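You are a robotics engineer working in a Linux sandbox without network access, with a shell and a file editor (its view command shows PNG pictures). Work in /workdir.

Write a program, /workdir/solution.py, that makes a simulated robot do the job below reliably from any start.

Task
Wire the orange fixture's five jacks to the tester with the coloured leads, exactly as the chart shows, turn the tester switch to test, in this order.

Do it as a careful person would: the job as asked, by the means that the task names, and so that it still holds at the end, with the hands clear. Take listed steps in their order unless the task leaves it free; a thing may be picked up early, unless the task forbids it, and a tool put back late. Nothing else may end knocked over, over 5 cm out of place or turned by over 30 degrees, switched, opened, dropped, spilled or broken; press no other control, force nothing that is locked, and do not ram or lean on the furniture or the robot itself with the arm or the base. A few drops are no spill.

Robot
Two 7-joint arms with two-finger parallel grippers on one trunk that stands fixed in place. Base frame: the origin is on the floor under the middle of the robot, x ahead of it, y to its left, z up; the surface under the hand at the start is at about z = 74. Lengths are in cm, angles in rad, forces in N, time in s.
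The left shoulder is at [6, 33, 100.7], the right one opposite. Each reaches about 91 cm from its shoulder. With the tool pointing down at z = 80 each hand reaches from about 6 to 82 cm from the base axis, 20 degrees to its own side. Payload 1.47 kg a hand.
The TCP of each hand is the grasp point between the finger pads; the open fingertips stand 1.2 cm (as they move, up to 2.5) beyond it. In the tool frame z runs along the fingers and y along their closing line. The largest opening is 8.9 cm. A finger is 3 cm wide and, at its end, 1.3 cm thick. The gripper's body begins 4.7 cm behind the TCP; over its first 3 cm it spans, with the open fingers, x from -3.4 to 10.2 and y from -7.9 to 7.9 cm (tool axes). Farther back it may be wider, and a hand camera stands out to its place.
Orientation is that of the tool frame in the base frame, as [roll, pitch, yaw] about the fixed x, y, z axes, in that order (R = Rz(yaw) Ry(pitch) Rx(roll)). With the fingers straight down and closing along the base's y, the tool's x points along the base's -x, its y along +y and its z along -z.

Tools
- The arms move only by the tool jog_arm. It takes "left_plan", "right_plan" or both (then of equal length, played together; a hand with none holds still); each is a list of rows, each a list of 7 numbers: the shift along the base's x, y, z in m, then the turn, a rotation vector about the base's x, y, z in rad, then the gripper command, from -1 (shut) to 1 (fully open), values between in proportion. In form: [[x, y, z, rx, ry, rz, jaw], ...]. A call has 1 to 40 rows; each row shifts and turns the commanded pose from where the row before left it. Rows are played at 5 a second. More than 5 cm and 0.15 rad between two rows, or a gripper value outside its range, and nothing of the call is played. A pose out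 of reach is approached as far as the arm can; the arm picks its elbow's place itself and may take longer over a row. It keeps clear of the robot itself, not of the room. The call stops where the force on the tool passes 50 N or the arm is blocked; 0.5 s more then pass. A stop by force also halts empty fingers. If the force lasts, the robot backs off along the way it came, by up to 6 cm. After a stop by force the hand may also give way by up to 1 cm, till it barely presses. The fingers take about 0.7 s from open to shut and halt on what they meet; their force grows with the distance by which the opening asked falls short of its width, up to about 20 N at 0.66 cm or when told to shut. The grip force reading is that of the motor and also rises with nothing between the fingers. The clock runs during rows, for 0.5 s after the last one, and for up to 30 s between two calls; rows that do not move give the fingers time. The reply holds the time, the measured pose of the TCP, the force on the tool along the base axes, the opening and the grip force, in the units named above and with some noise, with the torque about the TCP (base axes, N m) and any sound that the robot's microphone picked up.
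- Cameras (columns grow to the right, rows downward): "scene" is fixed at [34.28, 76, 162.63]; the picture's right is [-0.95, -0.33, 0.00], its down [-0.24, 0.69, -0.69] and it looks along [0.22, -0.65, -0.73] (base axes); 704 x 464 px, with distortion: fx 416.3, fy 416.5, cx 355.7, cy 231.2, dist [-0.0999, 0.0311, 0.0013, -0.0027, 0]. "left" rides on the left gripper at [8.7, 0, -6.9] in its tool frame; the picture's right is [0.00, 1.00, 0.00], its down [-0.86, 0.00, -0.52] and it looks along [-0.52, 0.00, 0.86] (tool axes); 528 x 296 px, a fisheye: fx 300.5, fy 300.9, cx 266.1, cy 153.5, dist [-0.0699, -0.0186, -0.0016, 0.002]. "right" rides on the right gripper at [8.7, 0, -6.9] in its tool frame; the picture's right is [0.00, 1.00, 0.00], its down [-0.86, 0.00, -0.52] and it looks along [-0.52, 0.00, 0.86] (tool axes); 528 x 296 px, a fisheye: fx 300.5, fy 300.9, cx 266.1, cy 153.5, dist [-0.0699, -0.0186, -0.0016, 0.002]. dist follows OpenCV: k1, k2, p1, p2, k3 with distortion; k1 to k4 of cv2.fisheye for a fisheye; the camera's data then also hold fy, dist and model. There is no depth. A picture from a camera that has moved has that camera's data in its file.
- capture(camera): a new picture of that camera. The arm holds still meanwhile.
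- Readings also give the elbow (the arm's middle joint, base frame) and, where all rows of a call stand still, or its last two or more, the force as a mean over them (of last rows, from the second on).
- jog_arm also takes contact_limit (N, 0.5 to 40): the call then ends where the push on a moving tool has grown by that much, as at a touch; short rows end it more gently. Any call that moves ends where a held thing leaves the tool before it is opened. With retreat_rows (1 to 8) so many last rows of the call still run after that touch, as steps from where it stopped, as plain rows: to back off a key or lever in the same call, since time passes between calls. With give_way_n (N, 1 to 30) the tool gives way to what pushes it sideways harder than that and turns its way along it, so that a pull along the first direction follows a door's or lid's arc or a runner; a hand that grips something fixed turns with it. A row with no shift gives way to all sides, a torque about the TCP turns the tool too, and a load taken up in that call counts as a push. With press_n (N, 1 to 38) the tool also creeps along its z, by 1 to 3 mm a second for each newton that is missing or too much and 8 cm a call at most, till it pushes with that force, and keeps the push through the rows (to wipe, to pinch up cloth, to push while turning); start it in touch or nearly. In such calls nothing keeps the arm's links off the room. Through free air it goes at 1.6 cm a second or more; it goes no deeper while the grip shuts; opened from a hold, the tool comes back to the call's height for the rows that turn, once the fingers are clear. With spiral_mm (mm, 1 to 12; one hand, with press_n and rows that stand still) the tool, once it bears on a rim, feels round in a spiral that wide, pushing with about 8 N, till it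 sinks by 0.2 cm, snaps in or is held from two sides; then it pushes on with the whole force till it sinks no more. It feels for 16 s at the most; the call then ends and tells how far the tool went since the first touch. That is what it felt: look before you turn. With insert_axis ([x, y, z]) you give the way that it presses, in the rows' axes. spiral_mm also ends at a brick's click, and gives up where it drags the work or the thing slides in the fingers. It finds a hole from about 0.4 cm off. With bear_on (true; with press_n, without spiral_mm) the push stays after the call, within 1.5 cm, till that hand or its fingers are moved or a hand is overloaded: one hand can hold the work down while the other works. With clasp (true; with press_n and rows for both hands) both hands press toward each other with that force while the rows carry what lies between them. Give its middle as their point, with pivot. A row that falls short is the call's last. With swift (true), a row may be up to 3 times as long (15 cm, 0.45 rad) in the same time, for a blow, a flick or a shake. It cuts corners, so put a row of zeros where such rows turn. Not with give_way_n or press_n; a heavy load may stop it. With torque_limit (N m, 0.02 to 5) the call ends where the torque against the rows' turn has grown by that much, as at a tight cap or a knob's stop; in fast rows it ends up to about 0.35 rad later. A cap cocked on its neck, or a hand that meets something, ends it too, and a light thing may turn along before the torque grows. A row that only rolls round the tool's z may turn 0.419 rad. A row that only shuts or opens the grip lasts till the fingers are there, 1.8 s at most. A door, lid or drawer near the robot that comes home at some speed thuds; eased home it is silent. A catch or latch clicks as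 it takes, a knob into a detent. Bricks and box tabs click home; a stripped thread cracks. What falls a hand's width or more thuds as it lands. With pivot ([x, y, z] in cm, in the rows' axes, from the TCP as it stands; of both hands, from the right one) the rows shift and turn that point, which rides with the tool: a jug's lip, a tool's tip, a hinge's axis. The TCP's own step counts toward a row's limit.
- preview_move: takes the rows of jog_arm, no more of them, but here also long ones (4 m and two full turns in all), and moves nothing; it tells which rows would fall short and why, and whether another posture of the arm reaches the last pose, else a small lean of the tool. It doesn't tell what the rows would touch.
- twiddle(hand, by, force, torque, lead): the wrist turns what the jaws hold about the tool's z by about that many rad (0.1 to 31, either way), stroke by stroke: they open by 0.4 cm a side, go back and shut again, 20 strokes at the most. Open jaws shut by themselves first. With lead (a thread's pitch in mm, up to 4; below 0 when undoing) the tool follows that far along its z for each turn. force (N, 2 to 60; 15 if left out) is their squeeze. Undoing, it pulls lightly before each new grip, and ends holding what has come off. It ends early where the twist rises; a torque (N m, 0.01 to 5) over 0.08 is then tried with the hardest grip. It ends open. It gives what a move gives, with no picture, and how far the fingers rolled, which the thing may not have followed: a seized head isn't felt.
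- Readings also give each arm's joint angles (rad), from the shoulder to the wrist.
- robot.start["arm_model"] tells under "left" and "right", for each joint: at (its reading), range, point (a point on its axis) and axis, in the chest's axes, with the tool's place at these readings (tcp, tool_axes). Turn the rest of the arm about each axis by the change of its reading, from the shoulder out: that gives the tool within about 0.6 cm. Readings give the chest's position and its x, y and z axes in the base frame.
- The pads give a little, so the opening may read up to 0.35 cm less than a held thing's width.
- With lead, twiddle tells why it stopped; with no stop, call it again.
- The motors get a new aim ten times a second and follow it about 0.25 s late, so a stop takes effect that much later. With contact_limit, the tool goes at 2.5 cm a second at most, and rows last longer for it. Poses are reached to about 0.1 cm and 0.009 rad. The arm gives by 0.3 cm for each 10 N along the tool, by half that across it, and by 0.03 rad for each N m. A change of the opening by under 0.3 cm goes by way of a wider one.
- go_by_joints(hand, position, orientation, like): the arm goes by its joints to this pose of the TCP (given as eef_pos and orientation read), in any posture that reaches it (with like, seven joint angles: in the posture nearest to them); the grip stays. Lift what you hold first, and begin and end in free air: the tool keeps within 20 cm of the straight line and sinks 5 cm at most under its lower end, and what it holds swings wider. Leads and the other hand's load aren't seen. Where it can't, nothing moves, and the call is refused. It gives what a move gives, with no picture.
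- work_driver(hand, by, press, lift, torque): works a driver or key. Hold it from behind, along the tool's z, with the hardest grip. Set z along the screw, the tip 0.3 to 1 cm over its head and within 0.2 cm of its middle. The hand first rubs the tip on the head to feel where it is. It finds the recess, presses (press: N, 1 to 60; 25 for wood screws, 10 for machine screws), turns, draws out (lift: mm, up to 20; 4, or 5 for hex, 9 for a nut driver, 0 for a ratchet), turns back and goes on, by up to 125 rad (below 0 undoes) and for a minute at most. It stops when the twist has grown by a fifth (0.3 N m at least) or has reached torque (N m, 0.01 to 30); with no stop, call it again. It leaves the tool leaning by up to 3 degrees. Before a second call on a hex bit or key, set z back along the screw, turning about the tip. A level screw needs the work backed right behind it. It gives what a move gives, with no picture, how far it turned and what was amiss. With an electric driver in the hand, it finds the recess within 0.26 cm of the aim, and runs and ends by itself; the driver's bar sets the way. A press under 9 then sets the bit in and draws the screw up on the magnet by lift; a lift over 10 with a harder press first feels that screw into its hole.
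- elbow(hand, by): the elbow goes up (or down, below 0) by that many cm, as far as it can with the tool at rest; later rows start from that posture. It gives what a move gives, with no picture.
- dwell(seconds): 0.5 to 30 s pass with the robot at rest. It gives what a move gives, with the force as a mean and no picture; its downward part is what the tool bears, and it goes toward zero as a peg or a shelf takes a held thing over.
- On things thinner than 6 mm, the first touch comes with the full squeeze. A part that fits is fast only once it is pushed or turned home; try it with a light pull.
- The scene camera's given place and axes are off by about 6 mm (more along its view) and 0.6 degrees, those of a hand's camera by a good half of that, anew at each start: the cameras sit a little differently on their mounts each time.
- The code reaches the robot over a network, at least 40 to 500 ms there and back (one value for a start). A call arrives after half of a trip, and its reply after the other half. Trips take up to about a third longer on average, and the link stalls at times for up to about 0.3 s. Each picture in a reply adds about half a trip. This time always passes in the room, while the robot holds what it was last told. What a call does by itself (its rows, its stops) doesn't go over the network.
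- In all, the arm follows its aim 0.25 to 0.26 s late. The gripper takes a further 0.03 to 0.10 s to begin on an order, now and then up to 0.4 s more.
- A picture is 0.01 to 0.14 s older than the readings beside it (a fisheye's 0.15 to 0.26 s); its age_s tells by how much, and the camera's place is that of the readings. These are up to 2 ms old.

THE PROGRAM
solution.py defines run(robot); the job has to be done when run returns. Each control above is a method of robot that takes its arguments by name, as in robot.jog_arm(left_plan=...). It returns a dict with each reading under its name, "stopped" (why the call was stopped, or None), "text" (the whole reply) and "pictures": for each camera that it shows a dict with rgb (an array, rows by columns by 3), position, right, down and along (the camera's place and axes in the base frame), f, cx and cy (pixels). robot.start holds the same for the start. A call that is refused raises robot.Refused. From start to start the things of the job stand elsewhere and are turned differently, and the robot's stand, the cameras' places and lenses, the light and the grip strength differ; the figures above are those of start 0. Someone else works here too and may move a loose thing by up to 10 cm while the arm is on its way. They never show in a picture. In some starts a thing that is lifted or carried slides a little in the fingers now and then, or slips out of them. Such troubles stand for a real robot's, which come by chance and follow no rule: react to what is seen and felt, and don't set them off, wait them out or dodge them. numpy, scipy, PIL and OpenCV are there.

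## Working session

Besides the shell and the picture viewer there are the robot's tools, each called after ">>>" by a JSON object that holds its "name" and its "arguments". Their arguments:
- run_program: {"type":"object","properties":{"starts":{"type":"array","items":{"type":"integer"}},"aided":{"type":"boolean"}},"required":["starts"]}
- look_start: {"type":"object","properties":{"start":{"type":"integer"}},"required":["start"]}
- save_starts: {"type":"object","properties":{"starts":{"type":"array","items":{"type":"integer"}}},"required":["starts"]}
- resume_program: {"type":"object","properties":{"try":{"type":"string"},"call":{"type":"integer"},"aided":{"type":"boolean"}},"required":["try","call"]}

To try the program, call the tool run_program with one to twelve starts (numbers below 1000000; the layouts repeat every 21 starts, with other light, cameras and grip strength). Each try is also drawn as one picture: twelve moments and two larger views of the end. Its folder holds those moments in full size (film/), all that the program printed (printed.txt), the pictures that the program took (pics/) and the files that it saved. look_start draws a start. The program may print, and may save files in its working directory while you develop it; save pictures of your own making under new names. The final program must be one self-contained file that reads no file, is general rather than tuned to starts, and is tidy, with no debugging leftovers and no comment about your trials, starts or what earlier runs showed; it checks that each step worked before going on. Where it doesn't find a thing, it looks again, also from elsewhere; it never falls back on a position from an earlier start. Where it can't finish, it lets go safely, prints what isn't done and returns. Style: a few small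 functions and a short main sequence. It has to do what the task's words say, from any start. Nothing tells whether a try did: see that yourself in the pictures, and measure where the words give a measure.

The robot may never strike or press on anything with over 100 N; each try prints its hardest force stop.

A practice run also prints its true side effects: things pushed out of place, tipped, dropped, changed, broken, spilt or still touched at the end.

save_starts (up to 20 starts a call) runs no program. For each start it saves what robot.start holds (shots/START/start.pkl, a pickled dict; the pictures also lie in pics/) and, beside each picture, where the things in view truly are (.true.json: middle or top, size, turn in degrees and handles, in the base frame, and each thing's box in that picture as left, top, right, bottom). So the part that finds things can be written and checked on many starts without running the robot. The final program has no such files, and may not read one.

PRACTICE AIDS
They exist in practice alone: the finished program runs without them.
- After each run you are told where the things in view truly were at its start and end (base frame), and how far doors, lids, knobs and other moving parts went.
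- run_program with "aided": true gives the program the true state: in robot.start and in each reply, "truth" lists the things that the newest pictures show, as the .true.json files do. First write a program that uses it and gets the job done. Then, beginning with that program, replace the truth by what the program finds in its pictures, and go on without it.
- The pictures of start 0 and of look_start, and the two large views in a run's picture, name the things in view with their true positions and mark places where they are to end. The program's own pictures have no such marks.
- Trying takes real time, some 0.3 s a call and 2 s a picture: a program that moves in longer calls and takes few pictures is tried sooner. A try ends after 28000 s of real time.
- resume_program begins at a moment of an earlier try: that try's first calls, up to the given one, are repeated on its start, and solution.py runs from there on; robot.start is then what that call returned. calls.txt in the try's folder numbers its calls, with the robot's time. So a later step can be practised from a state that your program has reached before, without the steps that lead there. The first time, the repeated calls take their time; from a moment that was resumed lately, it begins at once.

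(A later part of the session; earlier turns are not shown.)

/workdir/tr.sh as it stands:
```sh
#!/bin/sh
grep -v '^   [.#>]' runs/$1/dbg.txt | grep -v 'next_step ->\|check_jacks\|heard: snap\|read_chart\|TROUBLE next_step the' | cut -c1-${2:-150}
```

```bash
cd /workdir && cat src/e_plugs.py src/f_handle.py
```

```text
# ---------------------------------------------------------------- finding the plugs

def disc(size):
    return cv2.getStructuringElement(cv2.MORPH_ELLIPSE, (size, size))


def lead_mask(rgb, colour):
    """Where a picture with 0.1 cm pixels shows a lead of this colour."""
    if colour == "white":
        strength = blur(rgb.min(-1), 0.7)
        ground = np.maximum(cv2.morphologyEx(strength, cv2.MORPH_OPEN, disc(21)), cv2.medianBlur(np.uint8(strength), 61))
        likely = (strength > 0.7 * rgb.max(-1)) & (strength > 1.2 * ground + 20)
    else:
        likely, chroma = tinted(rgb, colour, 0.4 if colour == "blue" else 0.28), np.ptp(rgb, axis=-1)
        if colour == "blue":
            likely &= chroma > 1.4 * cv2.medianBlur(np.uint8(chroma), 61)
        strength, ground = blur(chroma * likely, 0.7), 0
    return np.uint8(likely & (2 * strength > ground + cv2.dilate(strength, disc(7))))


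class Plug:
    """A loose plug: the middle of its barrel, the bearing of its pin, and the survey that shows it."""

    def __init__(self, colour, middle, heading, survey):
        self.colour, self.middle, self.heading, self.survey = colour, middle, heading, survey

    def along(self, distance, height):
        """The place on its line so far toward the pin, at this height over the bench."""
        return self.middle + distance * bearing(self.heading) + (height - RADIUS) * UP

    def spot(self, distance):
        """The place and heading of its lead so far toward the pin, following the cable; None if hidden."""
        if distance > -4:
            return self.along(distance, RADIUS), self.heading
        ways = self.survey.points[self.survey.leads[self.colour] > 0] - self.middle
        ways = ways[(np.abs(np.linalg.norm(ways, axis=1) + distance) < 1.5) & (ways @ bearing(self.heading) < 0)]
        if len(ways) < 60:
            return None
        _, spread, axes = np.linalg.svd(ways - ways.mean(0), full_matrices=False)
        heading = angle_of(-axes[0] * np.sign(axes[0] @ ways.mean(0)))
        return (self.middle + ways.mean(0), heading) if spread[1] < 0.3 * spread[0] else None


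class Survey:
    """What a view shows of the bench round a place: the leads, their barrels, and all that takes up room."""

    def __init__(self, view, rows, centre, half_depth, half_width):
        self.view = view
        self.points = grid(np.array([*centre[:2], BENCH + RADIUS]), AHEAD, LEFT, half_depth, half_width, 0.1)
        self.rgb = view.sample(self.points)
        self.leads = {colour: lead_mask(self.rgb, colour) for colour in COLOURS}
        sight = (view.position - self.points) / (view.position[2] - BENCH)
        built = np.any([row.covers(self.points + h * sight) for row in rows for h in (0, 1.2, 3, 7.5)], 0)
        self.leads["white"][built] = 0
        self.thick = np.zeros(built.shape, np.uint8)
        self.plugs = [plug for colour in COLOURS for plug in self.find_plugs(colour)]
        for plug in self.plugs:
            ends = [np.int32((plug.along(d, 0) - self.points[0, 0])[1::-1] / 0.1 + 0.5) for d in (-2.2, 2.6)]
            cv2.line(self.thick, *map(tuple, np.array(ends).tolist()), 1, 5)
        ground = np.float32(cv2.medianBlur(np.uint8(self.rgb), 61))
        odd = np.abs(blur(self.rgb, 0.8) - ground).max(-1) > 15 + 0.35 * ground.mean(-1)
        self.taken = np.any([odd, self.thick, *self.leads.values()], 0) & ~built
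        self.built = built

    def cable(self, colour):
        """The places on the open bench that long stretches of the lead of this colour cover."""
        mask = self.leads[colour] & ~self.built
        mask &= cv2.blur(np.float32(mask), (21, 21)) > 0.08
        stretches = [np.int32(p) for p in patches(cv2.dilate(mask, disc(13)), 0) if np.hypot(*np.ptp(p, axis=0)) > 70]
        if not stretches:
            raise Trouble(f"the {colour} lead is not to be seen")
        columns, rows = np.concatenate(stretches).T
        return self.points[rows, columns][mask[rows, columns] > 0]

    def others(self, colour):
        return np.uint8(np.any([self.leads[c] for c in COLOURS if c != colour], 0))

    def at(self, image, places):
        """The values of one of the survey's images at these places."""
        cells = np.rint((places - self.points[0, 0])[..., :2] / 0.1).astype(int)
        cells = np.clip(cells, 0, np.array(image.shape[:2]) - 1)
        return image[cells[..., 0], cells[..., 1]]

    def strip(self, image, place, heading, start, end, half_width):
        """An image's values on a strip that runs along a heading, from and to so far beyond a place."""
        along, across = bearing(heading), bearing(heading + 90)
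        return self.at(image, grid(place + (start + end) / 2 * along, along, across, (end - start) / 2, half_width, 0.1))

    def under_fingers(self, image, place, heading, opening, start=-1.7, end=1.7):
        """How much of a mask lies under two fingers that stand on both sides of a place (cm2)."""
        sides = [place + side * (opening / 2 + 0.7) * bearing(heading + 90) for side in (-1, 1)]
        return sum(self.strip(image, side, heading, start, end, 0.7).sum() for side in sides) / 100

    def between_fingers(self, colour, place, heading, opening):
        """How much of the other leads' cables they would catch there (cm2)."""
        return self.strip(self.others(colour) > self.thick, place, heading, -1.5, 1.5, opening / 2).sum() / 100

    def find_plugs(self, colour):
        """The barrels of this colour that have a black boot and a thin cable behind them."""
        lead, value, found = self.leads[colour], self.rgb.max(-1), []
        others = cv2.dilate(self.others(colour), disc(5))
        glints, blurred = (disc(3), disc(7)) if colour == "white" else (disc(7), disc(9))
        whole = cv2.morphologyEx(lead, cv2.MORPH_CLOSE, glints) | cv2.morphologyEx(lead, cv2.MORPH_CLOSE, disc(13)) & others
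        barrels, cores = (cv2.morphologyEx(whole, cv2.MORPH_OPEN, shape) for shape in (disc(7), blurred))
        self.thick |= barrels
        for pixels in patches(barrels, 170):
            sides = cv2.minAreaRect(pixels)[1]
            if not (20 < max(sides) < 36 and 8.5 < min(sides) < 18):
                continue
            axis = np.linalg.svd(pixels - pixels.mean(0), full_matrices=False)[2][0]
            middle, end = self.points[0, 0] + 0.1 * np.array([*pixels.mean(0)[::-1], 0]), -max(sides) / 20 - 0.25
            if self.strip(lead, middle, angle_of(axis[::-1]), -1.1, 1.1, 0.4).mean() < 0.5:
                continue
            for heading in (angle_of(axis[::-1]), angle_of(-axis[::-1])):
                shade, covered = (self.strip(image, middle, heading, end - 0.5, end, 0.2).mean() for image in (value, others))
                cable, wide, wider = (self.strip(mask, middle, heading, end - 3, end - 1, 0.8).any(1).mean()
                                      for mask in (lead, barrels, cores))
                dark = shade < 0.55 * self.strip(value, middle, heading, -1, 1, 0.3).mean()
                if (dark and cable - wider > 0.3) or (covered > 0.3 and cable - wide > 0.6):
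                    found.append(Plug(colour, middle, heading, self))
        return found


def plug_gap(view, jack, outward, colour):
    """How far the plug of this colour stands out from being home in the jack; None if it isn't seen there."""
    across = np.cross(outward, view.position - jack)
    across /= np.linalg.norm(across)
    step, first = 0.05, 1.0
    strip = grid(jack + 0.38 * np.cross(across, outward) + (first + 2) * outward, outward, across, 2, 0.2, step)
    rgb = view.sample(strip).mean(1, keepdims=True)
    value = rgb.max(-1)[:, 0]
    coloured = (rgb.min(-1) > 0.7 * rgb.max(-1) if colour == "white" else tinted(rgb, colour, 0.25))[:, 0]
    drop, edge = max((value[k - 5:k].mean() - value[k + 1:k + 6].mean(), k) for k in range(26, 70))
    barrel = slice(edge - 24, edge - 4)
    if coloured[barrel].mean() > 0.7 and value[edge + 4:edge + 11].mean() < 0.55 * np.median(value[barrel]):
        return first + step * edge - BARREL
    return None


# ---------------------------------------------------------------- handling the plugs

NARROW = 2.0    # the opening with which the fingers go down round a plug
NEAREST = 21.5  # how far before the jacks a lead may be laid, short of the bench's edge
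# Ways to pinch a lead from above: the place along it, the fingertips' height, their opening, and a penalty
PINCHES = [(0, 0.35, 1.9, 0), (-1.6, 0.35, 1.9, 0.8), (1.6, 0.35, 1.9, 1.0), (3.15, 0.15, 1.1, 2.0),
           (-3.15, 0.15, 1.4, 1.4), (-4.5, 0.1, 1.2, 2.2), (-6, 0.1, 1.2, 2.8), (-7.5, 0.1, 1.2, 3.4), (-9, 0.1, 1.2, 4.0)]
HAND_POINTS = np.concatenate([np.stack(np.meshgrid(*np.linspace(low, high, 7).T), -1).reshape(-1, 3)
                              for low, high in HAND_SHAPE])


class Station:
    """A hand with the row of jacks that it serves, and the way it holds a plug for them."""

    def __init__(self, hand, row, rows, jacks):
        self.hand, self.row, self.rows = hand, row, rows
        self.name = "fixture" if row.upright else "tester"
        self.side = 1 if row.upright else -1                                # its plugs lie to the left or right
        self.tilt, self.setback = (45, 0.85) if row.upright else (15, 1.9)  # of the heel, behind the barrel's middle
        self.room = 9 if row.upright else 7.5                               # how far before the jacks it needs a plug
        self.plugging = (row.yaw + 142, self.tilt - 90) if row.upright else (row.yaw, self.tilt)
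        self.outward = row.yaw + 90 * self.side                             # the heading of a well laid plug
        # The jack nearest to the other row comes first, so that no cable hangs over the next one.
        self.jacks = {colour: jacks[colour] for colour in sorted(jacks, key=lambda c: -self.side * jacks[c])}
        self.gaps = dict.fromkeys(self.jacks)                               # None while a jack is empty
        self.shifts, self.presses, self.tries = Counter(), Counter(), Counter()

    def yaw_for(self, heading):
        return wrap(heading, -30 * self.side)

    def strikes(self, place, yaw, tilt, point=HEEL, opening=NARROW):
        """Whether the hand would meet the fixture or the tester."""
        closing = np.sign(HAND_POINTS) * LEFT * (HAND_POINTS[:, 2:] > -4.7) * (opening - NARROW) / 2
        points = place + (HAND_POINTS + closing - point) @ attitude(yaw, tilt).T
        return any(row.covers(points, 0.15).any() for row in self.rows)

    def walled_in(self, plug, shift=0.0):
        return self.strikes(plug.along(-self.setback, 0.08) - shift * self.row.back, plug.heading, self.tilt)

    def crowding(self, plug):
        """How much lies where the tilted fingers would come down beside the plug, or between them (cm2)."""
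        survey, slope, heel = plug.survey, np.tan(np.radians(self.tilt)), plug.along(-self.setback, 0)
        under = sum(survey.under_fingers(image, heel, plug.heading, NARROW, -height * slope - 0.2, min(height / slope, 3))
                    for image, height in ((survey.taken, 0.5), (survey.thick, 1.3)))
        return under + survey.between_fingers(plug.colour, plug.along(0.5 - self.setback, 0), plug.heading, NARROW)

    def awkward(self, plug):
        """Whether the plug had better be moved before it is picked up for its jack."""
        toward_robot = self.side * wrap(plug.heading - self.outward)
        askew = not -110 < toward_robot < (60 if self.shifts[plug.colour] < 2 else 110)
        return askew or self.walled_in(plug) or self.crowding(plug) > 0.25 or self.tries[plug.colour] > 1

    def loose_plug(self, survey, colour):
        """The plug of this colour that lies on the station's side of the bench, if the survey shows it."""
        between = np.mean([row.middle[1] for row in self.rows])
        plugs = [p for p in survey.plugs if p.colour == colour and self.side * (p.middle[1] - between) > -3]
        return min(plugs, key=lambda p: np.linalg.norm(p.middle - self.row.near((-14, 10 * self.side, 0))), default=None)

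    def survey(self, place, yaw, half_depth=18, half_width=22):
        return Survey(self.hand.look_from(place, yaw, 31), self.rows, place, half_depth, half_width)


def take(hand, plug, place, yaw, tilt, point, opening, highest):
    """Come down round the plug and shut the fingers on it."""
    hand.opening = opening
    hand.move(place + 9 * UP, yaw, tilt, point)
    if hand.move(place + 2.2 * UP, yaw, tilt, point, contact_limit=5):
        hand.settle(place, yaw, tilt, point, contact_limit=5)
    if hand.where(point)[2] > BENCH + highest or np.hypot(*(hand.where(point) - place)[:2]) > 0.5:
        raise Trouble(f"the fingers did not get down beside the {plug.colour} plug")
    hand.grip(0)
    if not (1.05 if opening > 1.5 else 0.2) < hand.reading("width") < 1.36:
        hand.grip(NARROW)
        raise Trouble(f"the {plug.colour} plug did not come between the fingers")


def lay_down(hand, place, yaw, tilt, point):
    """Carry the held lead to this place, or as far as it has slack, and let go of it on the bench."""
    if not hand.move(place + 4 * UP, yaw, tilt, point, contact_limit=4):
        place, yaw, tilt = np.array([*hand.where(point)[:2], place[2]]), None, None
    hand.move(place + 0.15 * UP, yaw, tilt, point, pace=0.5, contact_limit=3)
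    hand.grip(NARROW)
    hand.rise(5)


def release(hand):
    """Set down what the fingers may still hold, and raise them."""
    if hand.opening == 0 and hand.reading("width") > 0.2:
        hand.move(np.array([*hand.where(TIPS)[:2], BENCH + 1]), point=TIPS, contact_limit=3)
        hand.grip(NARROW)
    hand.rise(13)


def let_go(hand):
    """Open the fingers on a seated plug and draw them off it."""
    hand.grip(2.6)
    hand.move(hand.where() - 6 * hand.turn[:, 2])


def push_home(hand, inward, short):
    """Push the held plug, which may be so far short of home, till it goes no farther."""
    hand.jog([[*(0.0006 * inward), 0, 0, 0]] * int((np.clip(short, 0, PIN) + 0.9) / 0.06), contact_limit=15)


def insert(hand, jack, inward, tip):
    """Feel for the hole with the held plug's tip and push it in, harder if it binds; tells whether it snapped home."""
    if hand.reading("width") < 1 or np.linalg.norm(np.cross(hand.where(tip) - jack, inward)) > 0.6:
        return False
    hand.heard = ""
    for force, spiral in ((13, 5), (20, 4)):
        hand.jog([[0] * 6] * 5, press_n=force, spiral_mm=spiral, insert_axis=inward.tolist())
        depth = (hand.where(tip) - jack) @ inward
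        if "snap" in hand.heard or not 0.6 < depth < PIN + 0.2:
            break
    if depth > 0.2:
        push_home(hand, inward, PIN - depth)
    return "snap" in hand.heard


def plug_in(station, plug):
    """Pick the plug up, carry it to its jack and put it in; if that fails, lay it back."""
    hand, row = station.hand, station.row
    jack, (yaw, tilt) = row.jacks[station.jacks[plug.colour]], station.plugging
    lying = plug.along(-station.setback, 0.08), station.yaw_for(plug.heading), station.tilt, HEEL
    station.tries[plug.colour] += 1
    take(hand, plug, *lying, NARROW, 0.3)
    tip = (plug.along(BARREL / 2 + PIN, RADIUS) - hand.where()) @ hand.turn * [1, 0, 1]
    hand.move(hand.where(tip) + 2.5 * UP, point=tip)
    hand.move(hand.where(tip) + 7 * UP - 3 * bearing(plug.heading), point=tip)
    hand.move(jack - 4 * row.inward + (0 if row.upright else 4) * UP, yaw, tilt, tip, pace=2.5)
    hand.move(jack - 2 * row.inward, yaw, tilt, tip, contact_limit=8)
    hand.settle(jack - 0.45 * row.inward, yaw, tilt, tip, contact_limit=5)
    if insert(hand, jack, row.inward, tip):
        station.gaps[plug.colour] = 0.0
        return let_go(hand)
    hand.move(hand.where(tip) - 5 * row.inward, point=tip)
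    if hand.reading("width") < 0.2:
        raise Trouble(f"the {plug.colour} plug slipped out of the fingers")
    hand.rise(10)
    lay_down(hand, *lying)
    raise Trouble(f"the {plug.colour} plug did not snap into its jack")


def press_again(station, colour):
    """Take hold of a plug that stands out of its jack, and push it home."""
    hand, row = station.hand, station.row
    jack, (yaw, tilt) = row.jacks[station.jacks[colour]], station.plugging
    axis = attitude(0, station.tilt).T @ AHEAD
    tip = HEEL + (station.setback + BARREL / 2 + PIN) * axis + attitude(0, station.tilt).T @ UP * (RADIUS - 0.08)
    place = jack + (PIN - station.gaps[colour]) * row.inward
    station.presses[colour] += 1
    hand.opening = 2.4
    hand.move(place - 9 * attitude(yaw, tilt)[:, 2], yaw, tilt, tip)
    hand.settle(place, yaw, tilt, tip, contact_limit=5)
    hand.grip(0)
    if hand.reading("width") > 1:
        push_home(hand, row.inward, station.gaps[colour])
    let_go(hand)


def free_place(station, plug):
    """The nearest place before the row with room for the plug and the fingers; farther out if the plug lies askew."""
    survey = station.survey(station.row.near((-19, 7 * station.side, 33)), station.row.yaw)
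    load = cv2.blur(np.float32(survey.taken), (71, 59))
    middle = station.row.near((-(NEAREST + station.room) / 2, 6 * station.side, 0))
    places = grid(middle, AHEAD, LEFT, (NEAREST - station.room) / 2, 10, 0.5).reshape(-1, 3)
    places[:, 2] = plug.middle[2]
    ways = places - plug.middle - 12 * bearing(station.outward) * (abs(wrap(plug.heading - station.outward)) > 60)
    costs = 300 * survey.at(load, places) + np.linalg.norm(ways, axis=1) + np.maximum(station.side * ways[:, 1], 0)
    return places[np.argmin(costs)]


def pinches(station, plug, kinds=PINCHES):
    """The ways to pinch a plug or its cable from above and turn it outward, each with its cost."""
    survey, turn = plug.survey, wrap(station.outward - plug.heading)
    for offset, height, opening, penalty in kinds:
        if not plug.spot(offset):
            continue
        place, heading = plug.spot(offset)
        thin, thick = (survey.under_fingers(image, place, heading, opening) for image in (survey.taken, survey.thick))
        thin += 2 * survey.between_fingers(plug.colour, place, heading, opening)
        place = place + (height - RADIUS) * UP - 0.2 * station.row.back * station.walled_in(plug)
        yaws = [yaw for yaw in (station.yaw_for(heading), station.yaw_for(heading + 180))
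                if np.isclose(station.yaw_for(yaw + turn), yaw + turn) and not station.strikes(place, yaw, 0, TIPS, opening)]
        if yaws and thick < 0.4 and (offset > -4 or thin < 0.8):
            yield penalty + 8 * thick + (1 if height > 0.3 else 2) * thin, plug, place, yaws[0], opening


def carry_clear(station, plug, place, yaw, opening):
    """Pinch the lead at this place and lay it down so that its plug points outward where there is room."""
    turn = wrap(station.outward - plug.heading)
    goal = free_place(station, plug) + Rotation.from_euler("z", turn, degrees=True).apply(place - plug.middle)
    take(station.hand, plug, place, yaw, 0, TIPS, opening, 0.62)
    station.hand.rise(4.5)
    lay_down(station.hand, goal, yaw + turn, 0, TIPS)


def shift(station, plug):
    """Move a plug that is walled in or crowded, or else one that lies against it."""
    tried = station.shifts[plug.colour] % 4
    station.shifts[plug.colour] += 1
    station.tries[plug.colour] = 0
    loose = [station.loose_plug(plug.survey, colour) for colour, gap in station.gaps.items()
             if gap is None and colour != plug.colour and not station.walled_in(plug)]
    group = [plug] + [p for p in loose if p and np.linalg.norm(p.middle - plug.middle) < 5]
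    ways = sorted((way for p in group for way in pinches(station, p)), key=lambda way: way[0] + 1.5 * (way[1] is not plug))
    if tried < min(len(ways), 3):
        carry_clear(station, *ways[tried][1:])
    else:
        hook(station, min(group, key=lambda p: p.middle @ station.row.back))


def fetch(station, colour):
    """Draw a lead whose plug isn't seen into the open, by the outermost part of it that is."""
    survey = station.survey(station.row.near((-13, 0, 28)), station.row.yaw, 16, 26)
    lead = survey.cable(colour)
    end = lead[np.argmax(station.side * lead[:, 1] + 0.3 * lead @ station.row.back)]
    plug = Plug(colour, end, angle_of(end - lead[np.linalg.norm(lead - end, axis=1) < 5].mean(0)), survey)
    ways = sorted(pinches(station, plug, PINCHES[-4:]), key=lambda way: way[0])
    station.shifts[colour] += 1
    if ways and station.shifts[colour] % 3:
        carry_clear(station, *ways[0][1:])
    else:
        hook(station, plug, 3)


def hook(station, plug, extra=0):
    """Set the shut fingers down behind a lead, as near to its plug as they can, and draw it toward the robot.

    If they meet something or draw a cable taut, they go back the way they came before they rise.
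    """
    hand, row, tilt = station.hand, station.row, 30
    survey = station.survey(row.near((-13, 0, 28)), row.yaw, 16, 26)
    lead, mask = survey.cable(plug.colour), survey.leads[plug.colour] & ~survey.built
    heels = np.unique(np.round(np.concatenate([lead + d * row.back for d in (0.5, 1.2)]) / 0.25), axis=0) * 0.25
    heels[:, 2] = BENCH
    heels = [h for h in heels if not survey.strip(mask, h, row.yaw, -0.25, 1.5, 1.4).any()]
    heels.sort(key=lambda h: abs(np.linalg.norm(h - plug.middle) - 1.5 * extra)
               + 10 * survey.strip(survey.taken, h, row.yaw, -0.2, 1, 1.4).mean())
    heel = next((h for h in heels if (row.middle - h) @ row.back < NEAREST - 3 and not station.strikes(h, row.yaw, tilt)), None)
    if heel is None:
        raise Trouble(f"there is no room behind the {plug.colour} lead")
    need = extra or next((d for d in np.arange(1, 6, 0.25) if not station.walled_in(plug, d - 1)), 6)
    far = 1.2 + need + 0.5 * (min(station.shifts[plug.colour], 5) + max(np.linalg.norm(heel - plug.middle) - 2, 0))
    way = -min(far, 12, NEAREST - 1 - (row.middle - heel) @ row.back) * row.back
    hand.opening = 0
    hand.move(heel + 11 * UP - 3 * row.back, row.yaw, tilt, HEEL)
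    hand.move(heel + 2 * UP, row.yaw, tilt, HEEL, contact_limit=5)
    hand.move(heel - 0.3 * UP, row.yaw, tilt, HEEL, pace=0.3, contact_limit=2)
    start = hand.where(HEEL)
    free = hand.move(start + way, row.yaw, tilt, HEEL, pace=0.4, press_n=3, insert_axis=[0, 0, -1], contact_limit=14)
    if free:
        hand.move(hand.where(HEEL) + 0.4 * row.back + 2 * UP, point=HEEL, contact_limit=7)
    if not free or np.linalg.norm(hand.reading("wrist_force")) > 3:
        hand.move(start + 2 * UP, point=HEEL, contact_limit=7)
```

```bash
cd /workdir && cat src/g_switch.py src/h_main.py; ls runs | tail -20
```

```text
# ---------------------------------------------------------------- the switch

TEST = -45                                                  # the pointer's bearing at TEST, from the tester's back
SWITCH_POSTURE = [1.15, 0.65, -0.85, 1.7, 0.45, 0.5, 0.2]   # joint angles that leave the shoulder room to turn


def find_pointer(view, tester):
    """The middle of the knob on the tester's top and the bearing of its white mark; None if not seen."""
    step, radius = 0.05, 1.5
    points = grid(tester.near((5.6, 0, 5.8)), tester.back, tester.left, 5, 9, step)
    shades = blur(np.log(view.sample(points).mean(-1) + 10), 1.0)
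    rises = [np.clip(shifted(shades, (radius + 0.15) * bearing(a) / step) - shifted(shades, (radius - 0.15) * bearing(a) / step), 0, 0.4)
             for a in range(0, 360, 10)]
    rim = blur(np.mean(rises, 0), 1.5)[35:-35, 35:-35]
    middle = points[35:-35, 35:-35][peak(rim)]
    lines = [view.sample(grid(middle + 1.2 * UP + bearing(a), bearing(a), bearing(a + 90), 0.4, 0.3, 0.1)).mean((0, 2))
             for a in range(-180, 180)]
    marks = [line[3] - max(line[0], line[6]) for line in lines]
    return (middle, np.argmax(marks) - 180.0) if rim.max() > 0.2 and max(marks) > 30 else None


def look_at_switch(hand, tester):
    for offset in ((5.2, 0, 24), (3, 3, 26), (3, -3, 22)):
        place = tester.near(offset)
        for _ in range(2):
            found = find_pointer(hand.look_from(place, tester.yaw, 31), tester)
            if not found:
                break
            if np.hypot(*(found[0] - place)[:2]) < 1:
                return found
            place[:2] = found[0][:2]
    raise Trouble("the switch is not to be seen")


def turn_switch(hand, tester):
    """Grip the knob's bar and turn it till the picture shows its pointer at TEST."""
    for _ in range(4):
        middle, pointer = look_at_switch(hand, tester)
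        if abs(wrap(pointer - tester.yaw - TEST)) < 10:
            return
        hand.ease_shoulder(SWITCH_POSTURE)
        hand.opening = 3.0
        hand.move(middle + 7 * UP, pointer, 20, TIPS)
        hand.move(middle + 2.5 * UP, pointer, 20, TIPS, contact_limit=4)
        hand.move(middle + 0.7 * UP, pointer, 20, TIPS, pace=0.4, contact_limit=3)
        hand.grip(0)
        if 0.7 < hand.reading("width") < 1.6:
            hand.move(hand.where(TIPS), tester.yaw + TEST - 2, 20, TIPS, torque_limit=0.6)
        hand.grip(3.0)
        hand.rise(17)
    raise Trouble("the switch is not at TEST")


# ---------------------------------------------------------------- the job

# Places for the camera (back, left, up from the middle jack), each with the hand's yaw and tilt
MEASURING_VIEWS = {
    True: [((-15, 0, 20), -180, -10), ((-6, -7, 27), -90, 15), ((-1, 0, 20), 0, 20), ((-6, -2, 27), 90, 35), ((-8, 5, 15), 150, 0)],
    False: [((-17, 0, 14), 180, -20), ((-12, 8, 20), 140, 0), ((-14, 0, 23), 90, 30), ((-13, 0, 23), -90, 30), ((-12, -6, 20), -90, 10)]}
CHECKING_VIEWS = {
    True: [((-17, 9, 22), 150, -10), ((-20, -3, 22), 150, -10), ((-12, 18, 22), 120, -10)],
    False: [((-12, 0, 22), 0, 45), ((-12, -9, 22), 0, 45), ((-12, 9, 22), 0, 45)]}
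POSTURE = [1.3, 0.45, -0.9, 1.6, -0.1, 1.6, 2.1]    # joint angles over the plugs that leave the shoulder room to turn
SEATED = {True: 0.22, False: 0.12}                  # the largest gap with which a plug counts as home


def park(hand):
    hand.rise(14)
    hand.move(np.array([40, 36 if hand.name == "left" else -36, BENCH + 29]), tilt=10)


def sight_row(hand, upright):
    """Look out for the row, and look again from right before the place where it seems to be."""
    side = 1 if upright else -1
    for x, y in ((36, 4 + 18 * side), (42, 4 + 30 * side), (42, 4 + 8 * side), (30, 4 + 22 * side)):
        glimpse = find_row(hand.look_from(np.array([x, y, BENCH + 38]), -180 * side, -10), upright)
        if glimpse:
            place = np.array([max(glimpse.middle[0] - 27, 32), glimpse.middle[1], BENCH + 34])
            row = find_row(hand.look_from(place, -180 * side, -12), upright)
            if row and np.linalg.norm(row.middle - glimpse.middle) < 7:
                return row
    raise Trouble(f"the {'fixture' if upright else 'tester'} is not to be seen")


def measure_row(hand, row):
    """Look at the row from all sides, to place both its jacks and the hand's camera."""
    pictures = []
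    for higher in (0, 3, -1.5):
        pictures += [hand.look_from(row.near(offset) + higher * UP, row.yaw + yaw, tilt).picture
                     for offset, yaw, tilt in MEASURING_VIEWS[row.upright]]
        fit = fit_row(pictures, row)
        if fit:
            row, hand.mount = fit
            return row
    raise Trouble("the jacks are not clearly seen")


def look_at_chart(hand, fixture):
    for offset, tilt in (((-26, 0, 34), -38), ((-20, 0, 28), -38), ((-26, 10, 36), -34), ((-26, -10, 36), -34), ((-32, 0, 40), -38)):
        chart = read_chart(hand.look_from(fixture.near(offset), fixture.yaw - 180, tilt), fixture)
        if chart:
            return chart
    raise Trouble("the chart cannot be read")


def check_jacks(station):
    """Look which plugs are in the row's jacks and how deep; gives the colours that are not home."""
    row, unseen, empty = station.row, set(station.jacks), set()
    for offset, yaw, tilt in CHECKING_VIEWS[row.upright]:
        view = station.hand.look_from(row.near(offset), row.yaw + yaw, tilt)
        matches = spot_jacks(view, row, 0.2)[1]
        empty |= {colour for colour in unseen if matches[station.jacks[colour]] > 0.9}
        for colour in list(unseen):
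            gap = plug_gap(view, row.jacks[station.jacks[colour]], -row.inward, colour)
            if gap is not None and not (colour in empty and station.gaps[colour] is None):
                station.gaps[colour] = gap
                unseen.remove(colour)
        if all(station.gaps[colour] is None for colour in unseen):
            break
    station.gaps.update(dict.fromkeys(unseen & empty))
    return [colour for colour, gap in station.gaps.items() if gap is None or gap > SEATED[row.upright] + 0.1 * station.presses[colour]]


def find_plugs(station, colours):
    row, side, plugs = station.row, station.side, {}
    for offset, yaw in (((-14, 13 if row.upright else -6, 34), 90 * side), ((-15, 6 * side, 30), 0), ((-25, 10 * side, 30), 0)):
        survey = station.survey(row.near(offset), row.yaw + yaw)
        if yaw:
            station.hand.ease_shoulder(POSTURE)
        plugs = {colour: plugs.get(colour) or station.loose_plug(survey, colour) for colour in colours}
        if all(plugs.values()):
            break
    return plugs


def burying(station, plug, plugs):
    """How badly this plug's cable, once it hangs from the tester, may cover the other plugs."""
    row, jack = station.row, station.row.jacks[station.jacks[plug.colour]]
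    return sum(max(17 + (other.middle - jack) @ row.back, 0) for other in plugs
               if other is not plug and (other.middle - jack) @ row.left > -3.5)


def look_closely(station, plug):
    """The plug as a view from right above shows it; None if it isn't there."""
    yaw = station.outward + np.clip(wrap(plug.heading - station.outward), -60, 60)
    for aside in (0, -5 * station.row.back):
        close = station.loose_plug(station.survey(plug.middle + aside + 25 * UP, yaw, 12, 12), plug.colour)
        if close:
            return close
    return None


def next_step(station, todo):
    """Plug in the next lead, or else make room for that."""
    untouched = len(todo) == len(COLOURS)
    due = todo[:1] if station.row.upright else todo
    plugs = find_plugs(station, todo if untouched else due)
    missing = [colour for colour, plug in plugs.items() if not plug and untouched and station.shifts[colour] < 2]
    walled = [plug for colour, plug in plugs.items()
              if plug and station.walled_in(plug, -0.6 * (untouched and not station.shifts[colour]))]
    seen = [plugs[colour] for colour in due if plugs[colour]]
    if not walled and (missing or not seen):
        return fetch(station, (missing or todo)[0])
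    plug = walled[0] if walled else min(seen, key=lambda plug: burying(station, plug, seen))
    close = look_closely(station, plug)
    plug = close or plug
    if walled or station.awkward(plug):
        shift(station, plug)
    elif close:
        plug_in(station, plug)
    else:
        raise Trouble(f"the {plug.colour} plug is no longer where it was")


def wire(station):
    """Bring all five plugs home in the station's row; tells whether there was anything to do."""
    todo, mishap = list(station.jacks), False
    for attempt in range(35):
        try:
            release(station.hand)
            if mishap:
                station.hand.unwind(POSTURE, station.row.near((-14, 8 * station.side, 0)), station.outward, 31)
            mishap = False
            todo = check_jacks(station)
            standing = [colour for colour in todo if station.gaps[colour] is not None]
            if standing:
                press_again(station, standing[0])
            elif todo:
                next_step(station, todo)
            else:
                park(station.hand)
                return attempt > 0
        except Trouble as trouble:
            print(f"Trying again, as {trouble}.")
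            mishap = True
    raise Trouble(f"these leads are not plugged into the {station.name}: {', '.join(todo)}")


def find_stations(left, right):
    """Find the tester, the fixture and the chart; the right hand serves the tester, the left one the fixture."""
    tester = sight_row(right, False)
    park(right)
    fixture = sight_row(left, True)
    chart = look_at_chart(left, fixture)
    fixture = measure_row(left, fixture)
    park(left)
    tester = measure_row(right, tester)
    return [Station(hand, row, [fixture, tester], {colour: ends[end] for colour, ends in chart.items()})
            for hand, row, end in ((right, tester, 1), (left, fixture, 0))]


def wire_both(stations):
    """Wire the rows in turn, till one is found still whole after the work on the other."""
    for turn in range(6):
        if not wire(stations[turn % 2]) and turn > 0:
            return
    raise Trouble("the plugs do not stay in")


def run(robot):
    left, right = Hand(robot, "left", -180), Hand(robot, "right", 180)
    undone = "the wiring and the switch"
    try:
        stations = find_stations(left, right)
        wire_both(stations)
        undone = "the switch"
        turn_switch(right, stations[0].row)
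        print("The leads are wired as the chart shows, and the switch is at TEST.")
    except (Trouble, robot.Refused) as trouble:
        print(f"Not done: {undone}, as {trouble}.")
    for hand in (right, left):
        with suppress(Trouble, robot.Refused):
            release(hand)
            park(hand)
038_start133
038_start134
038_start135
038_start136
038_start137
038_start139
038_start144
038_start146
039_start138
039_start140
039_start141
039_start142
039_start143
039_start145
039_start147
039_start148
039_start149
039_start160
039_start165
039_start167
```

```bash
cd /workdir && ./tr.sh 039_start149 | head -120; ls runs/039_start149 | head -20
```

```text
21.4 measure_row -> row [67.14 21.12 78.29] -0.18
48.6 measure_row -> row [67.73 -7.03 77.82] -0.06
79.7 find_plugs -> green@[60.6, -14.1],-88 red@[52.8, -20.0],-90 white@[56.3, -17.6],-90 yellow@[47.0, -10.6],-87 blue@[44.6, -18.9],-94
87.5 PLUG_IN tester green@[60.5, -14.0],-90 crowd 0.00
119.1 find_plugs -> red@[52.8, -20.0],-90 white@[56.3, -17.6],-89 yellow@[46.9, -10.6],-88 blue@[44.6, -18.9],-94
126.8 PLUG_IN tester red@[52.7, -19.9],-89 crowd 0.00
158.6 find_plugs -> white@[56.3, -17.6],-89 yellow@[47.0, -10.6],-85 blue@[44.6, -19.0],-95
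166.4 PLUG_IN tester white@[56.2, -17.6],-89 crowd 0.00
206.2 find_plugs -> yellow@[47.0, -10.6],-86 blue@[44.6, -18.9],-95
214.1 SHIFT tester yellow@[46.9, -10.6],-89 crowd 0.92
214.1 free_place -> [ 50.73 -10.51  74.6 ]
218.7 pinch yellow at 0.0
242.1 find_plugs -> yellow@[50.7, -10.4],-89 blue@[44.6, -18.9],-94
250.4 PLUG_IN tester yellow@[50.7, -10.5],-90 crowd 0.00
282.4 find_plugs -> blue@[44.6, -19.0],-94
290.5 PLUG_IN tester blue@[44.6, -18.8],-93 crowd 0.00
329.5 find_plugs -> white@[56.0, 33.9],90 blue@[47.4, 28.9],95 green@[57.7, 37.8],83 yellow@[45.9, 31.5],96 red@[54.4, 31.6],84
336.6 SHIFT fixture white@[56.0, 33.9],91 crowd 4.22
336.6 free_place -> [51.41 37.16 74.6 ]
341.3 pinch green at 1.6
365.7 find_plugs -> white@[56.0, 33.9],91 blue@[47.4, 28.9],96 green@[51.3, 37.2],87 yellow@[45.9, 31.5],98 red@[54.5, 31.5],84
372.7 SHIFT fixture white@[56.0, 33.9],90 crowd 3.59
372.7 free_place -> [47.41 37.16 74.6 ]
377.3 pinch red at -1.6
401.4 find_plugs -> white@[56.1, 34.0],88 blue@[47.5, 28.8],97 green@[51.3, 37.2],76 yellow@[45.7, 31.4],102 red@[47.0, 37.2],103
408.5 PLUG_IN fixture white@[56.0, 34.1],88 crowd 0.00
443.2 find_plugs -> blue@[47.5, 28.8],96
450.6 SHIFT fixture blue@[47.5, 28.9],93 crowd 2.11
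450.6 free_place -> [53.91 29.66 74.6 ]
455.6 pinch yellow at 1.6
480.9 find_plugs -> blue@[47.5, 28.3],94
490.1 SHIFT fixture blue@[47.6, 28.3],94 crowd 0.89
490.1 free_place -> [57.91 28.16 74.6 ]
494.9 pinch blue at -1.6
504.3 TROUBLE shift the fingers did not get down beside the blue plug
512.6 find_plugs -> blue@[47.5, 28.3],95
520.1 SHIFT fixture blue@[47.5, 28.3],94 crowd 0.96
520.1 free_place -> [57.91 28.16 74.6 ]
525.0 pinch blue at -4.6
550.2 find_plugs -> blue@[57.9, 28.0],90
559.6 PLUG_IN fixture blue@[57.9, 28.1],91 crowd 0.00
593.4 find_plugs -> green@[51.4, 37.3],75
600.9 PLUG_IN fixture green@[51.4, 37.2],75 crowd 0.00
632.6 find_plugs -> yellow@[54.7, 30.0],113
640.1 SHIFT fixture yellow@[54.7, 30.0],113 crowd 3.14
640.1 free_place -> [51.91 24.66 74.6 ]
645.5 pinch yellow at 3.1
669.0 find_plugs -> yellow@[52.0, 24.6],99
682.9 SHIFT fixture yellow@[51.9, 24.8],101 crowd 0.92
682.9 free_place -> [47.91 37.16 74.6 ]
687.8 pinch red at 0.0
716.6 find_plugs -> yellow@[52.2, 24.6],123
734.5 SHIFT fixture yellow@[52.1, 25.2],108 crowd 0.53
734.5 free_place -> [47.91 24.16 74.6 ]
740.1 pinch yellow at -1.6
771.5 find_plugs -> yellow@[47.1, 24.2],116
788.9 SHIFT fixture yellow@[47.1, 24.3],116 crowd 0.91
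788.9 HOOK fixture yellow@[47.1, 24.3],116 crowd 0.91
818.0 find_plugs -> yellow@[43.9, 24.8],114
835.7 SHIFT fixture yellow@[44.1, 24.7],119 crowd 0.41
835.7 free_place -> [49.91 24.66 74.6 ]
840.9 pinch yellow at 0.0
872.2 find_plugs -> yellow@[49.7, 24.5],102
886.3 SHIFT fixture yellow@[49.8, 24.6],103 crowd 0.92
886.3 free_place -> [45.91 24.16 74.6 ]
891.2 pinch yellow at -1.6
916.8 find_plugs -> yellow@[46.1, 24.5],114
924.3 SHIFT fixture yellow@[46.2, 24.5],113 crowd 1.14
924.3 free_place -> [51.41 24.66 74.6 ]
929.7 pinch yellow at 1.6
956.1 find_plugs -> yellow@[51.3, 24.7],96
963.5 PLUG_IN fixture yellow@[51.4, 24.8],96 crowd 0.00
1000.8 find_plugs -> red@[46.8, 36.2],87
1007.5 PLUG_IN fixture red@[46.9, 36.1],86 crowd 0.00
1054.8 TURN_SWITCH right row [67.73 -7.03 77.82] -0.06 
1059.3 find_pointer -> (array([72.93, -7.08, 83.62]), np.float64(45.0))
   ! heard: click
1076.3 find_pointer -> (array([72.88, -7.03, 83.62]), np.float64(-46.0))
calls.txt
dbg.txt
film
film.png
log.pkl
log1.pkl
log2.pkl
pics
printed.txt
solution.py
```

```bash
cd /workdir && for r in 035_start127 039_start148; do echo == $r; ./tr.sh $r | head -70; done
```

```text
== 035_start127
19.8 measure_row -> row [67.09 21.16 78.25] 0.19
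47.7 measure_row -> row [67.71 -7.02 77.8 ] -0.06
78.0 find_plugs -> green@[62.6, -21.0],-85 red@[57.7, -8.1],-108 white@[56.2, -17.6],-91 yellow@[45.3, -17.3],-74 blue@[50.9, -12.9],-68
86.0 SHIFT tester green@[62.6, -20.9],-86 crowd 0.00
86.0 free_place -> [ 52.2 -20.5  74.6]
90.5 pinch green at 3.2
116.5 find_plugs -> green@[52.1, -21.0],-90 red@[57.1, -8.4],-91 white@[56.2, -17.6],-91 yellow@[45.3, -17.3],-74 blue@[50.9, -12.9],-68
124.4 PLUG_IN tester green@[52.1, -20.8],-90 crowd 0.00
156.4 find_plugs -> red@[57.4, -8.4],-90 white@[56.2, -17.6],-91 yellow@[45.3, -17.3],-74 blue@[50.9, -12.9],-68
164.9 SHIFT tester red@[57.4, -8.4],-90 crowd 0.87
164.9 free_place -> [52.2 -5.5 74.6]
169.6 pinch red at 0.0
194.1 find_plugs -> red@[51.7, -6.2],-106 white@[56.2, -17.6],-91 yellow@[45.3, -17.3],-73 blue@[50.9, -12.9],-68
201.9 PLUG_IN tester red@[51.7, -6.3],-105 crowd 0.16
234.8 find_plugs -> white@[56.3, -17.6],-90 yellow@[45.3, -17.3],-74 blue@[50.9, -12.9],-67
243.0 PLUG_IN tester white@[56.2, -17.5],-92 crowd 0.00
274.1 find_plugs -> yellow@[45.3, -17.3],-74 blue@[50.9, -12.9],-68
282.3 PLUG_IN tester blue@[51.0, -12.9],-67 crowd 0.00
312.8 find_plugs -> yellow@[45.4, -17.3],-75
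320.8 PLUG_IN tester yellow@[45.4, -17.3],-74 crowd 0.00
361.6 find_plugs -> white@[55.9, 33.9],89 blue@[46.9, 27.5],96 green@[57.7, 29.5],91 yellow@[52.1, 31.4],85 red@[61.8, 42.4],88
375.6 SHIFT fixture white@[55.9, 34.0],89 crowd 0.32
375.6 free_place -> [48.32 34.11 74.6 ]
380.3 pinch white at 0.0
406.0 find_plugs -> white@[48.1, 34.1],97 blue@[46.9, 27.4],97 green@[57.6, 29.4],93 yellow@[52.1, 31.3],84 red@[61.8, 42.3],86
420.1 PLUG_IN fixture white@[48.2, 34.1],96 crowd 0.00
456.5 find_plugs -> blue@[46.9, 27.4],97
463.9 PLUG_IN fixture blue@[47.0, 27.5],96 crowd 0.00
495.4 find_plugs -> green@[57.5, 29.4],93
509.6 SHIFT fixture green@[57.5, 29.4],94 crowd 0.42
509.6 free_place -> [54.82 21.61 74.6 ]
514.5 pinch green at 0.0
538.6 find_plugs -> green@[54.0, 23.4],126
555.7 PLUG_IN fixture green@[54.0, 23.4],126 crowd 0.00
588.5 find_plugs -> yellow@[52.1, 31.2],85
595.6 PLUG_IN fixture yellow@[52.1, 31.3],85 crowd 0.00
630.0 find_plugs -> red@[61.9, 42.3],87
638.4 PLUG_IN fixture red@[61.9, 42.2],86 crowd 0.00
697.6 TROUBLE plug_in the red plug did not snap into its jack
705.5 find_plugs -> red@[61.6, 42.4],99
713.1 PLUG_IN fixture red@[61.7, 42.3],99 crowd 0.00
762.2 TURN_SWITCH right row [67.71 -7.02 77.8 ] -0.06 
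766.5 find_pointer -> (array([72.86, -7.02, 83.6 ]), np.float64(45.0))
   ! heard: click
783.4 find_pointer -> (array([72.86, -6.97, 83.6 ]), np.float64(-46.0))
== 039_start148
22.6 measure_row -> row [67.04 21.13 78.35] 0.16
49.3 measure_row -> row [67.65 -6.92 77.83] 0.11
78.8 find_plugs -> green@[62.6, -21.0],-85 red@[57.7, -8.0],-109 white@[56.2, -17.6],-90 yellow@[45.3, -17.3],-74 blue@[50.9, -12.9],-69
87.0 SHIFT tester green@[62.6, -20.9],-86 crowd 0.00
87.0 free_place -> [ 52.16 -20.45  74.6 ]
91.6 pinch green at -0.0
118.4 find_plugs -> green@[51.9, -20.6],-91 red@[57.3, -8.4],-90 white@[56.2, -17.6],-89 yellow@[45.4, -17.3],-74 blue@[50.9, -12.9],-69
126.4 PLUG_IN tester green@[51.9, -20.5],-91 crowd 0.00
161.1 find_plugs -> red@[57.3, -8.4],-91 white@[56.2, -17.6],-89 yellow@[45.4, -17.3],-75 blue@[50.8, -12.9],-69
168.8 SHIFT tester red@[57.3, -8.4],-90 crowd 1.02
168.8 free_place -> [52.16 -5.45 74.6 ]
173.5 pinch red at 0.0
197.9 find_plugs -> red@[52.1, -6.3],-106 white@[56.2, -17.6],-90 yellow@[45.4, -17.3],-74 blue@[50.8, -12.9],-68
205.7 PLUG_IN tester red@[52.1, -6.3],-106 crowd 0.24
237.3 find_plugs -> white@[56.2, -17.6],-90 yellow@[45.3, -17.3],-75 blue@[50.8, -13.0],-68
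244.9 PLUG_IN tester white@[56.2, -17.5],-90 crowd 0.00
276.7 find_plugs -> yellow@[45.3, -17.3],-74 blue@[50.8, -12.9],-68
284.6 PLUG_IN tester blue@[50.9, -12.9],-68 crowd 0.00
325.3 find_plugs -> yellow@[45.4, -17.3],-74
333.3 PLUG_IN tester yellow@[45.4, -17.2],-74 crowd 0.00
371.9 find_plugs -> white@[56.0, 34.0],90 blue@[47.0, 27.7],96 green@[57.3, 29.3],95 yellow@[52.2, 31.5],84 red@[61.8, 42.4],83
381.7 SHIFT fixture white@[55.9, 33.9],91 crowd 0.28
381.7 free_place -> [48.28 34.09 74.6 ]
386.6 pinch white at 0.0
410.5 find_plugs -> white@[48.3, 34.2],94 blue@[47.0, 27.7],96 green@[57.3, 29.4],95 yellow@[52.2, 31.5],83 red@[61.8, 42.3],83
420.0 PLUG_IN fixture white@[48.3, 34.3],93 crowd 0.00
451.8 find_plugs -> blue@[47.0, 27.6],94
459.3 PLUG_IN fixture blue@[47.1, 27.7],95 crowd 0.00
490.6 find_plugs -> green@[57.2, 29.4],94
498.0 SHIFT fixture green@[57.1, 29.4],94 crowd 0.55
498.0 free_place -> [48.28 29.09 74.6 ]
503.0 pinch green at 0.0
528.1 find_plugs -> green@[48.2, 29.1],93
535.6 PLUG_IN fixture green@[48.2, 29.2],90 crowd 0.00
566.3 find_plugs -> yellow@[52.2, 31.4],84
573.6 PLUG_IN fixture yellow@[52.2, 31.4],84 crowd 0.00
612.2 find_plugs -> red@[61.9, 42.3],83
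620.7 PLUG_IN fixture red@[61.9, 42.2],83 crowd 0.00
669.4 TROUBLE plug_in the red plug did not snap into its jack
680.7 find_plugs -> red@[61.8, 42.5],91
688.3 PLUG_IN fixture red@[61.8, 42.4],91 crowd 0.00
737.8 TURN_SWITCH right row [67.65 -6.92 77.83] 0.11 
742.0 find_pointer -> (array([72.85, -6.91, 83.63]), np.float64(45.0))
   ! heard: click
758.5 find_pointer -> (array([72.85, -6.96, 83.63]), np.float64(-44.0))
```

```bash
cd /workdir && cp -r src src_039 && cat src/*.py > /tmp/final.py && awk 'length > 120 {print FILENAME": "FNR": "length}' src/*.py; python3 -m pyflakes /tmp/final.py 2>&1 | head; python3 -m pycodestyle --max-line-length=120 /tmp/final.py 2>&1 | head -40; grep -n -B3 -A1 '^# -----' /tmp/final.py
```

```text
src/a_head.py: 24: 123
src/b_view.py: 95: 123
src/c_jacks.py: 60: 136
src/e_plugs.py: 13: 121
src/e_plugs.py: 89: 121
src/e_plugs.py: 105: 124
src/e_plugs.py: 117: 126
src/f_handle.py: 9: 123
src/f_handle.py: 45: 122
src/f_handle.py: 59: 121
src/f_handle.py: 186: 125
src/f_handle.py: 208: 123
src/f_handle.py: 242: 128
src/g_switch.py: 14: 137
src/h_main.py: 7: 132
src/h_main.py: 8: 137
src/h_main.py: 48: 133
src/h_main.py: 70: 135
src/h_main.py: 75: 128
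python3.13: No module named pyflakes
python3.13: No module named pycodestyle
48-    return Rotation.from_euler("xyz", [180, -tilt, yaw], degrees=True).as_matrix()
49-
50-
51:# ---------------------------------------------------------------- cameras and arms
52-
--
181-        return self.look()
182-
183-
184:# ---------------------------------------------------------------- finding the jacks
185-
--
287-    fitted, views = unpack(x)
288-    good &= np.linalg.norm([view.project(fitted.jacks) for view in views] - seen, axis=-1) < 1.0
289-    return (fitted, x[:6]) if np.sum(good.sum(1) >= 3) >= 4 and good.sum(0).min() >= 2 else None
290:# ---------------------------------------------------------------- reading the chart
291-
--
358-
359-
360-
361:# ---------------------------------------------------------------- finding the plugs
362-
--
497-    return None
498-
499-
500:# ---------------------------------------------------------------- handling the plugs
501-
--
754-        hand.move(start + 2 * UP, point=HEEL, contact_limit=7)
755-
756-
757:# ---------------------------------------------------------------- the switch
758-
--
807-    raise Trouble("the switch is not at TEST")
808-
809-
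810:# ---------------------------------------------------------------- the job
811-
```

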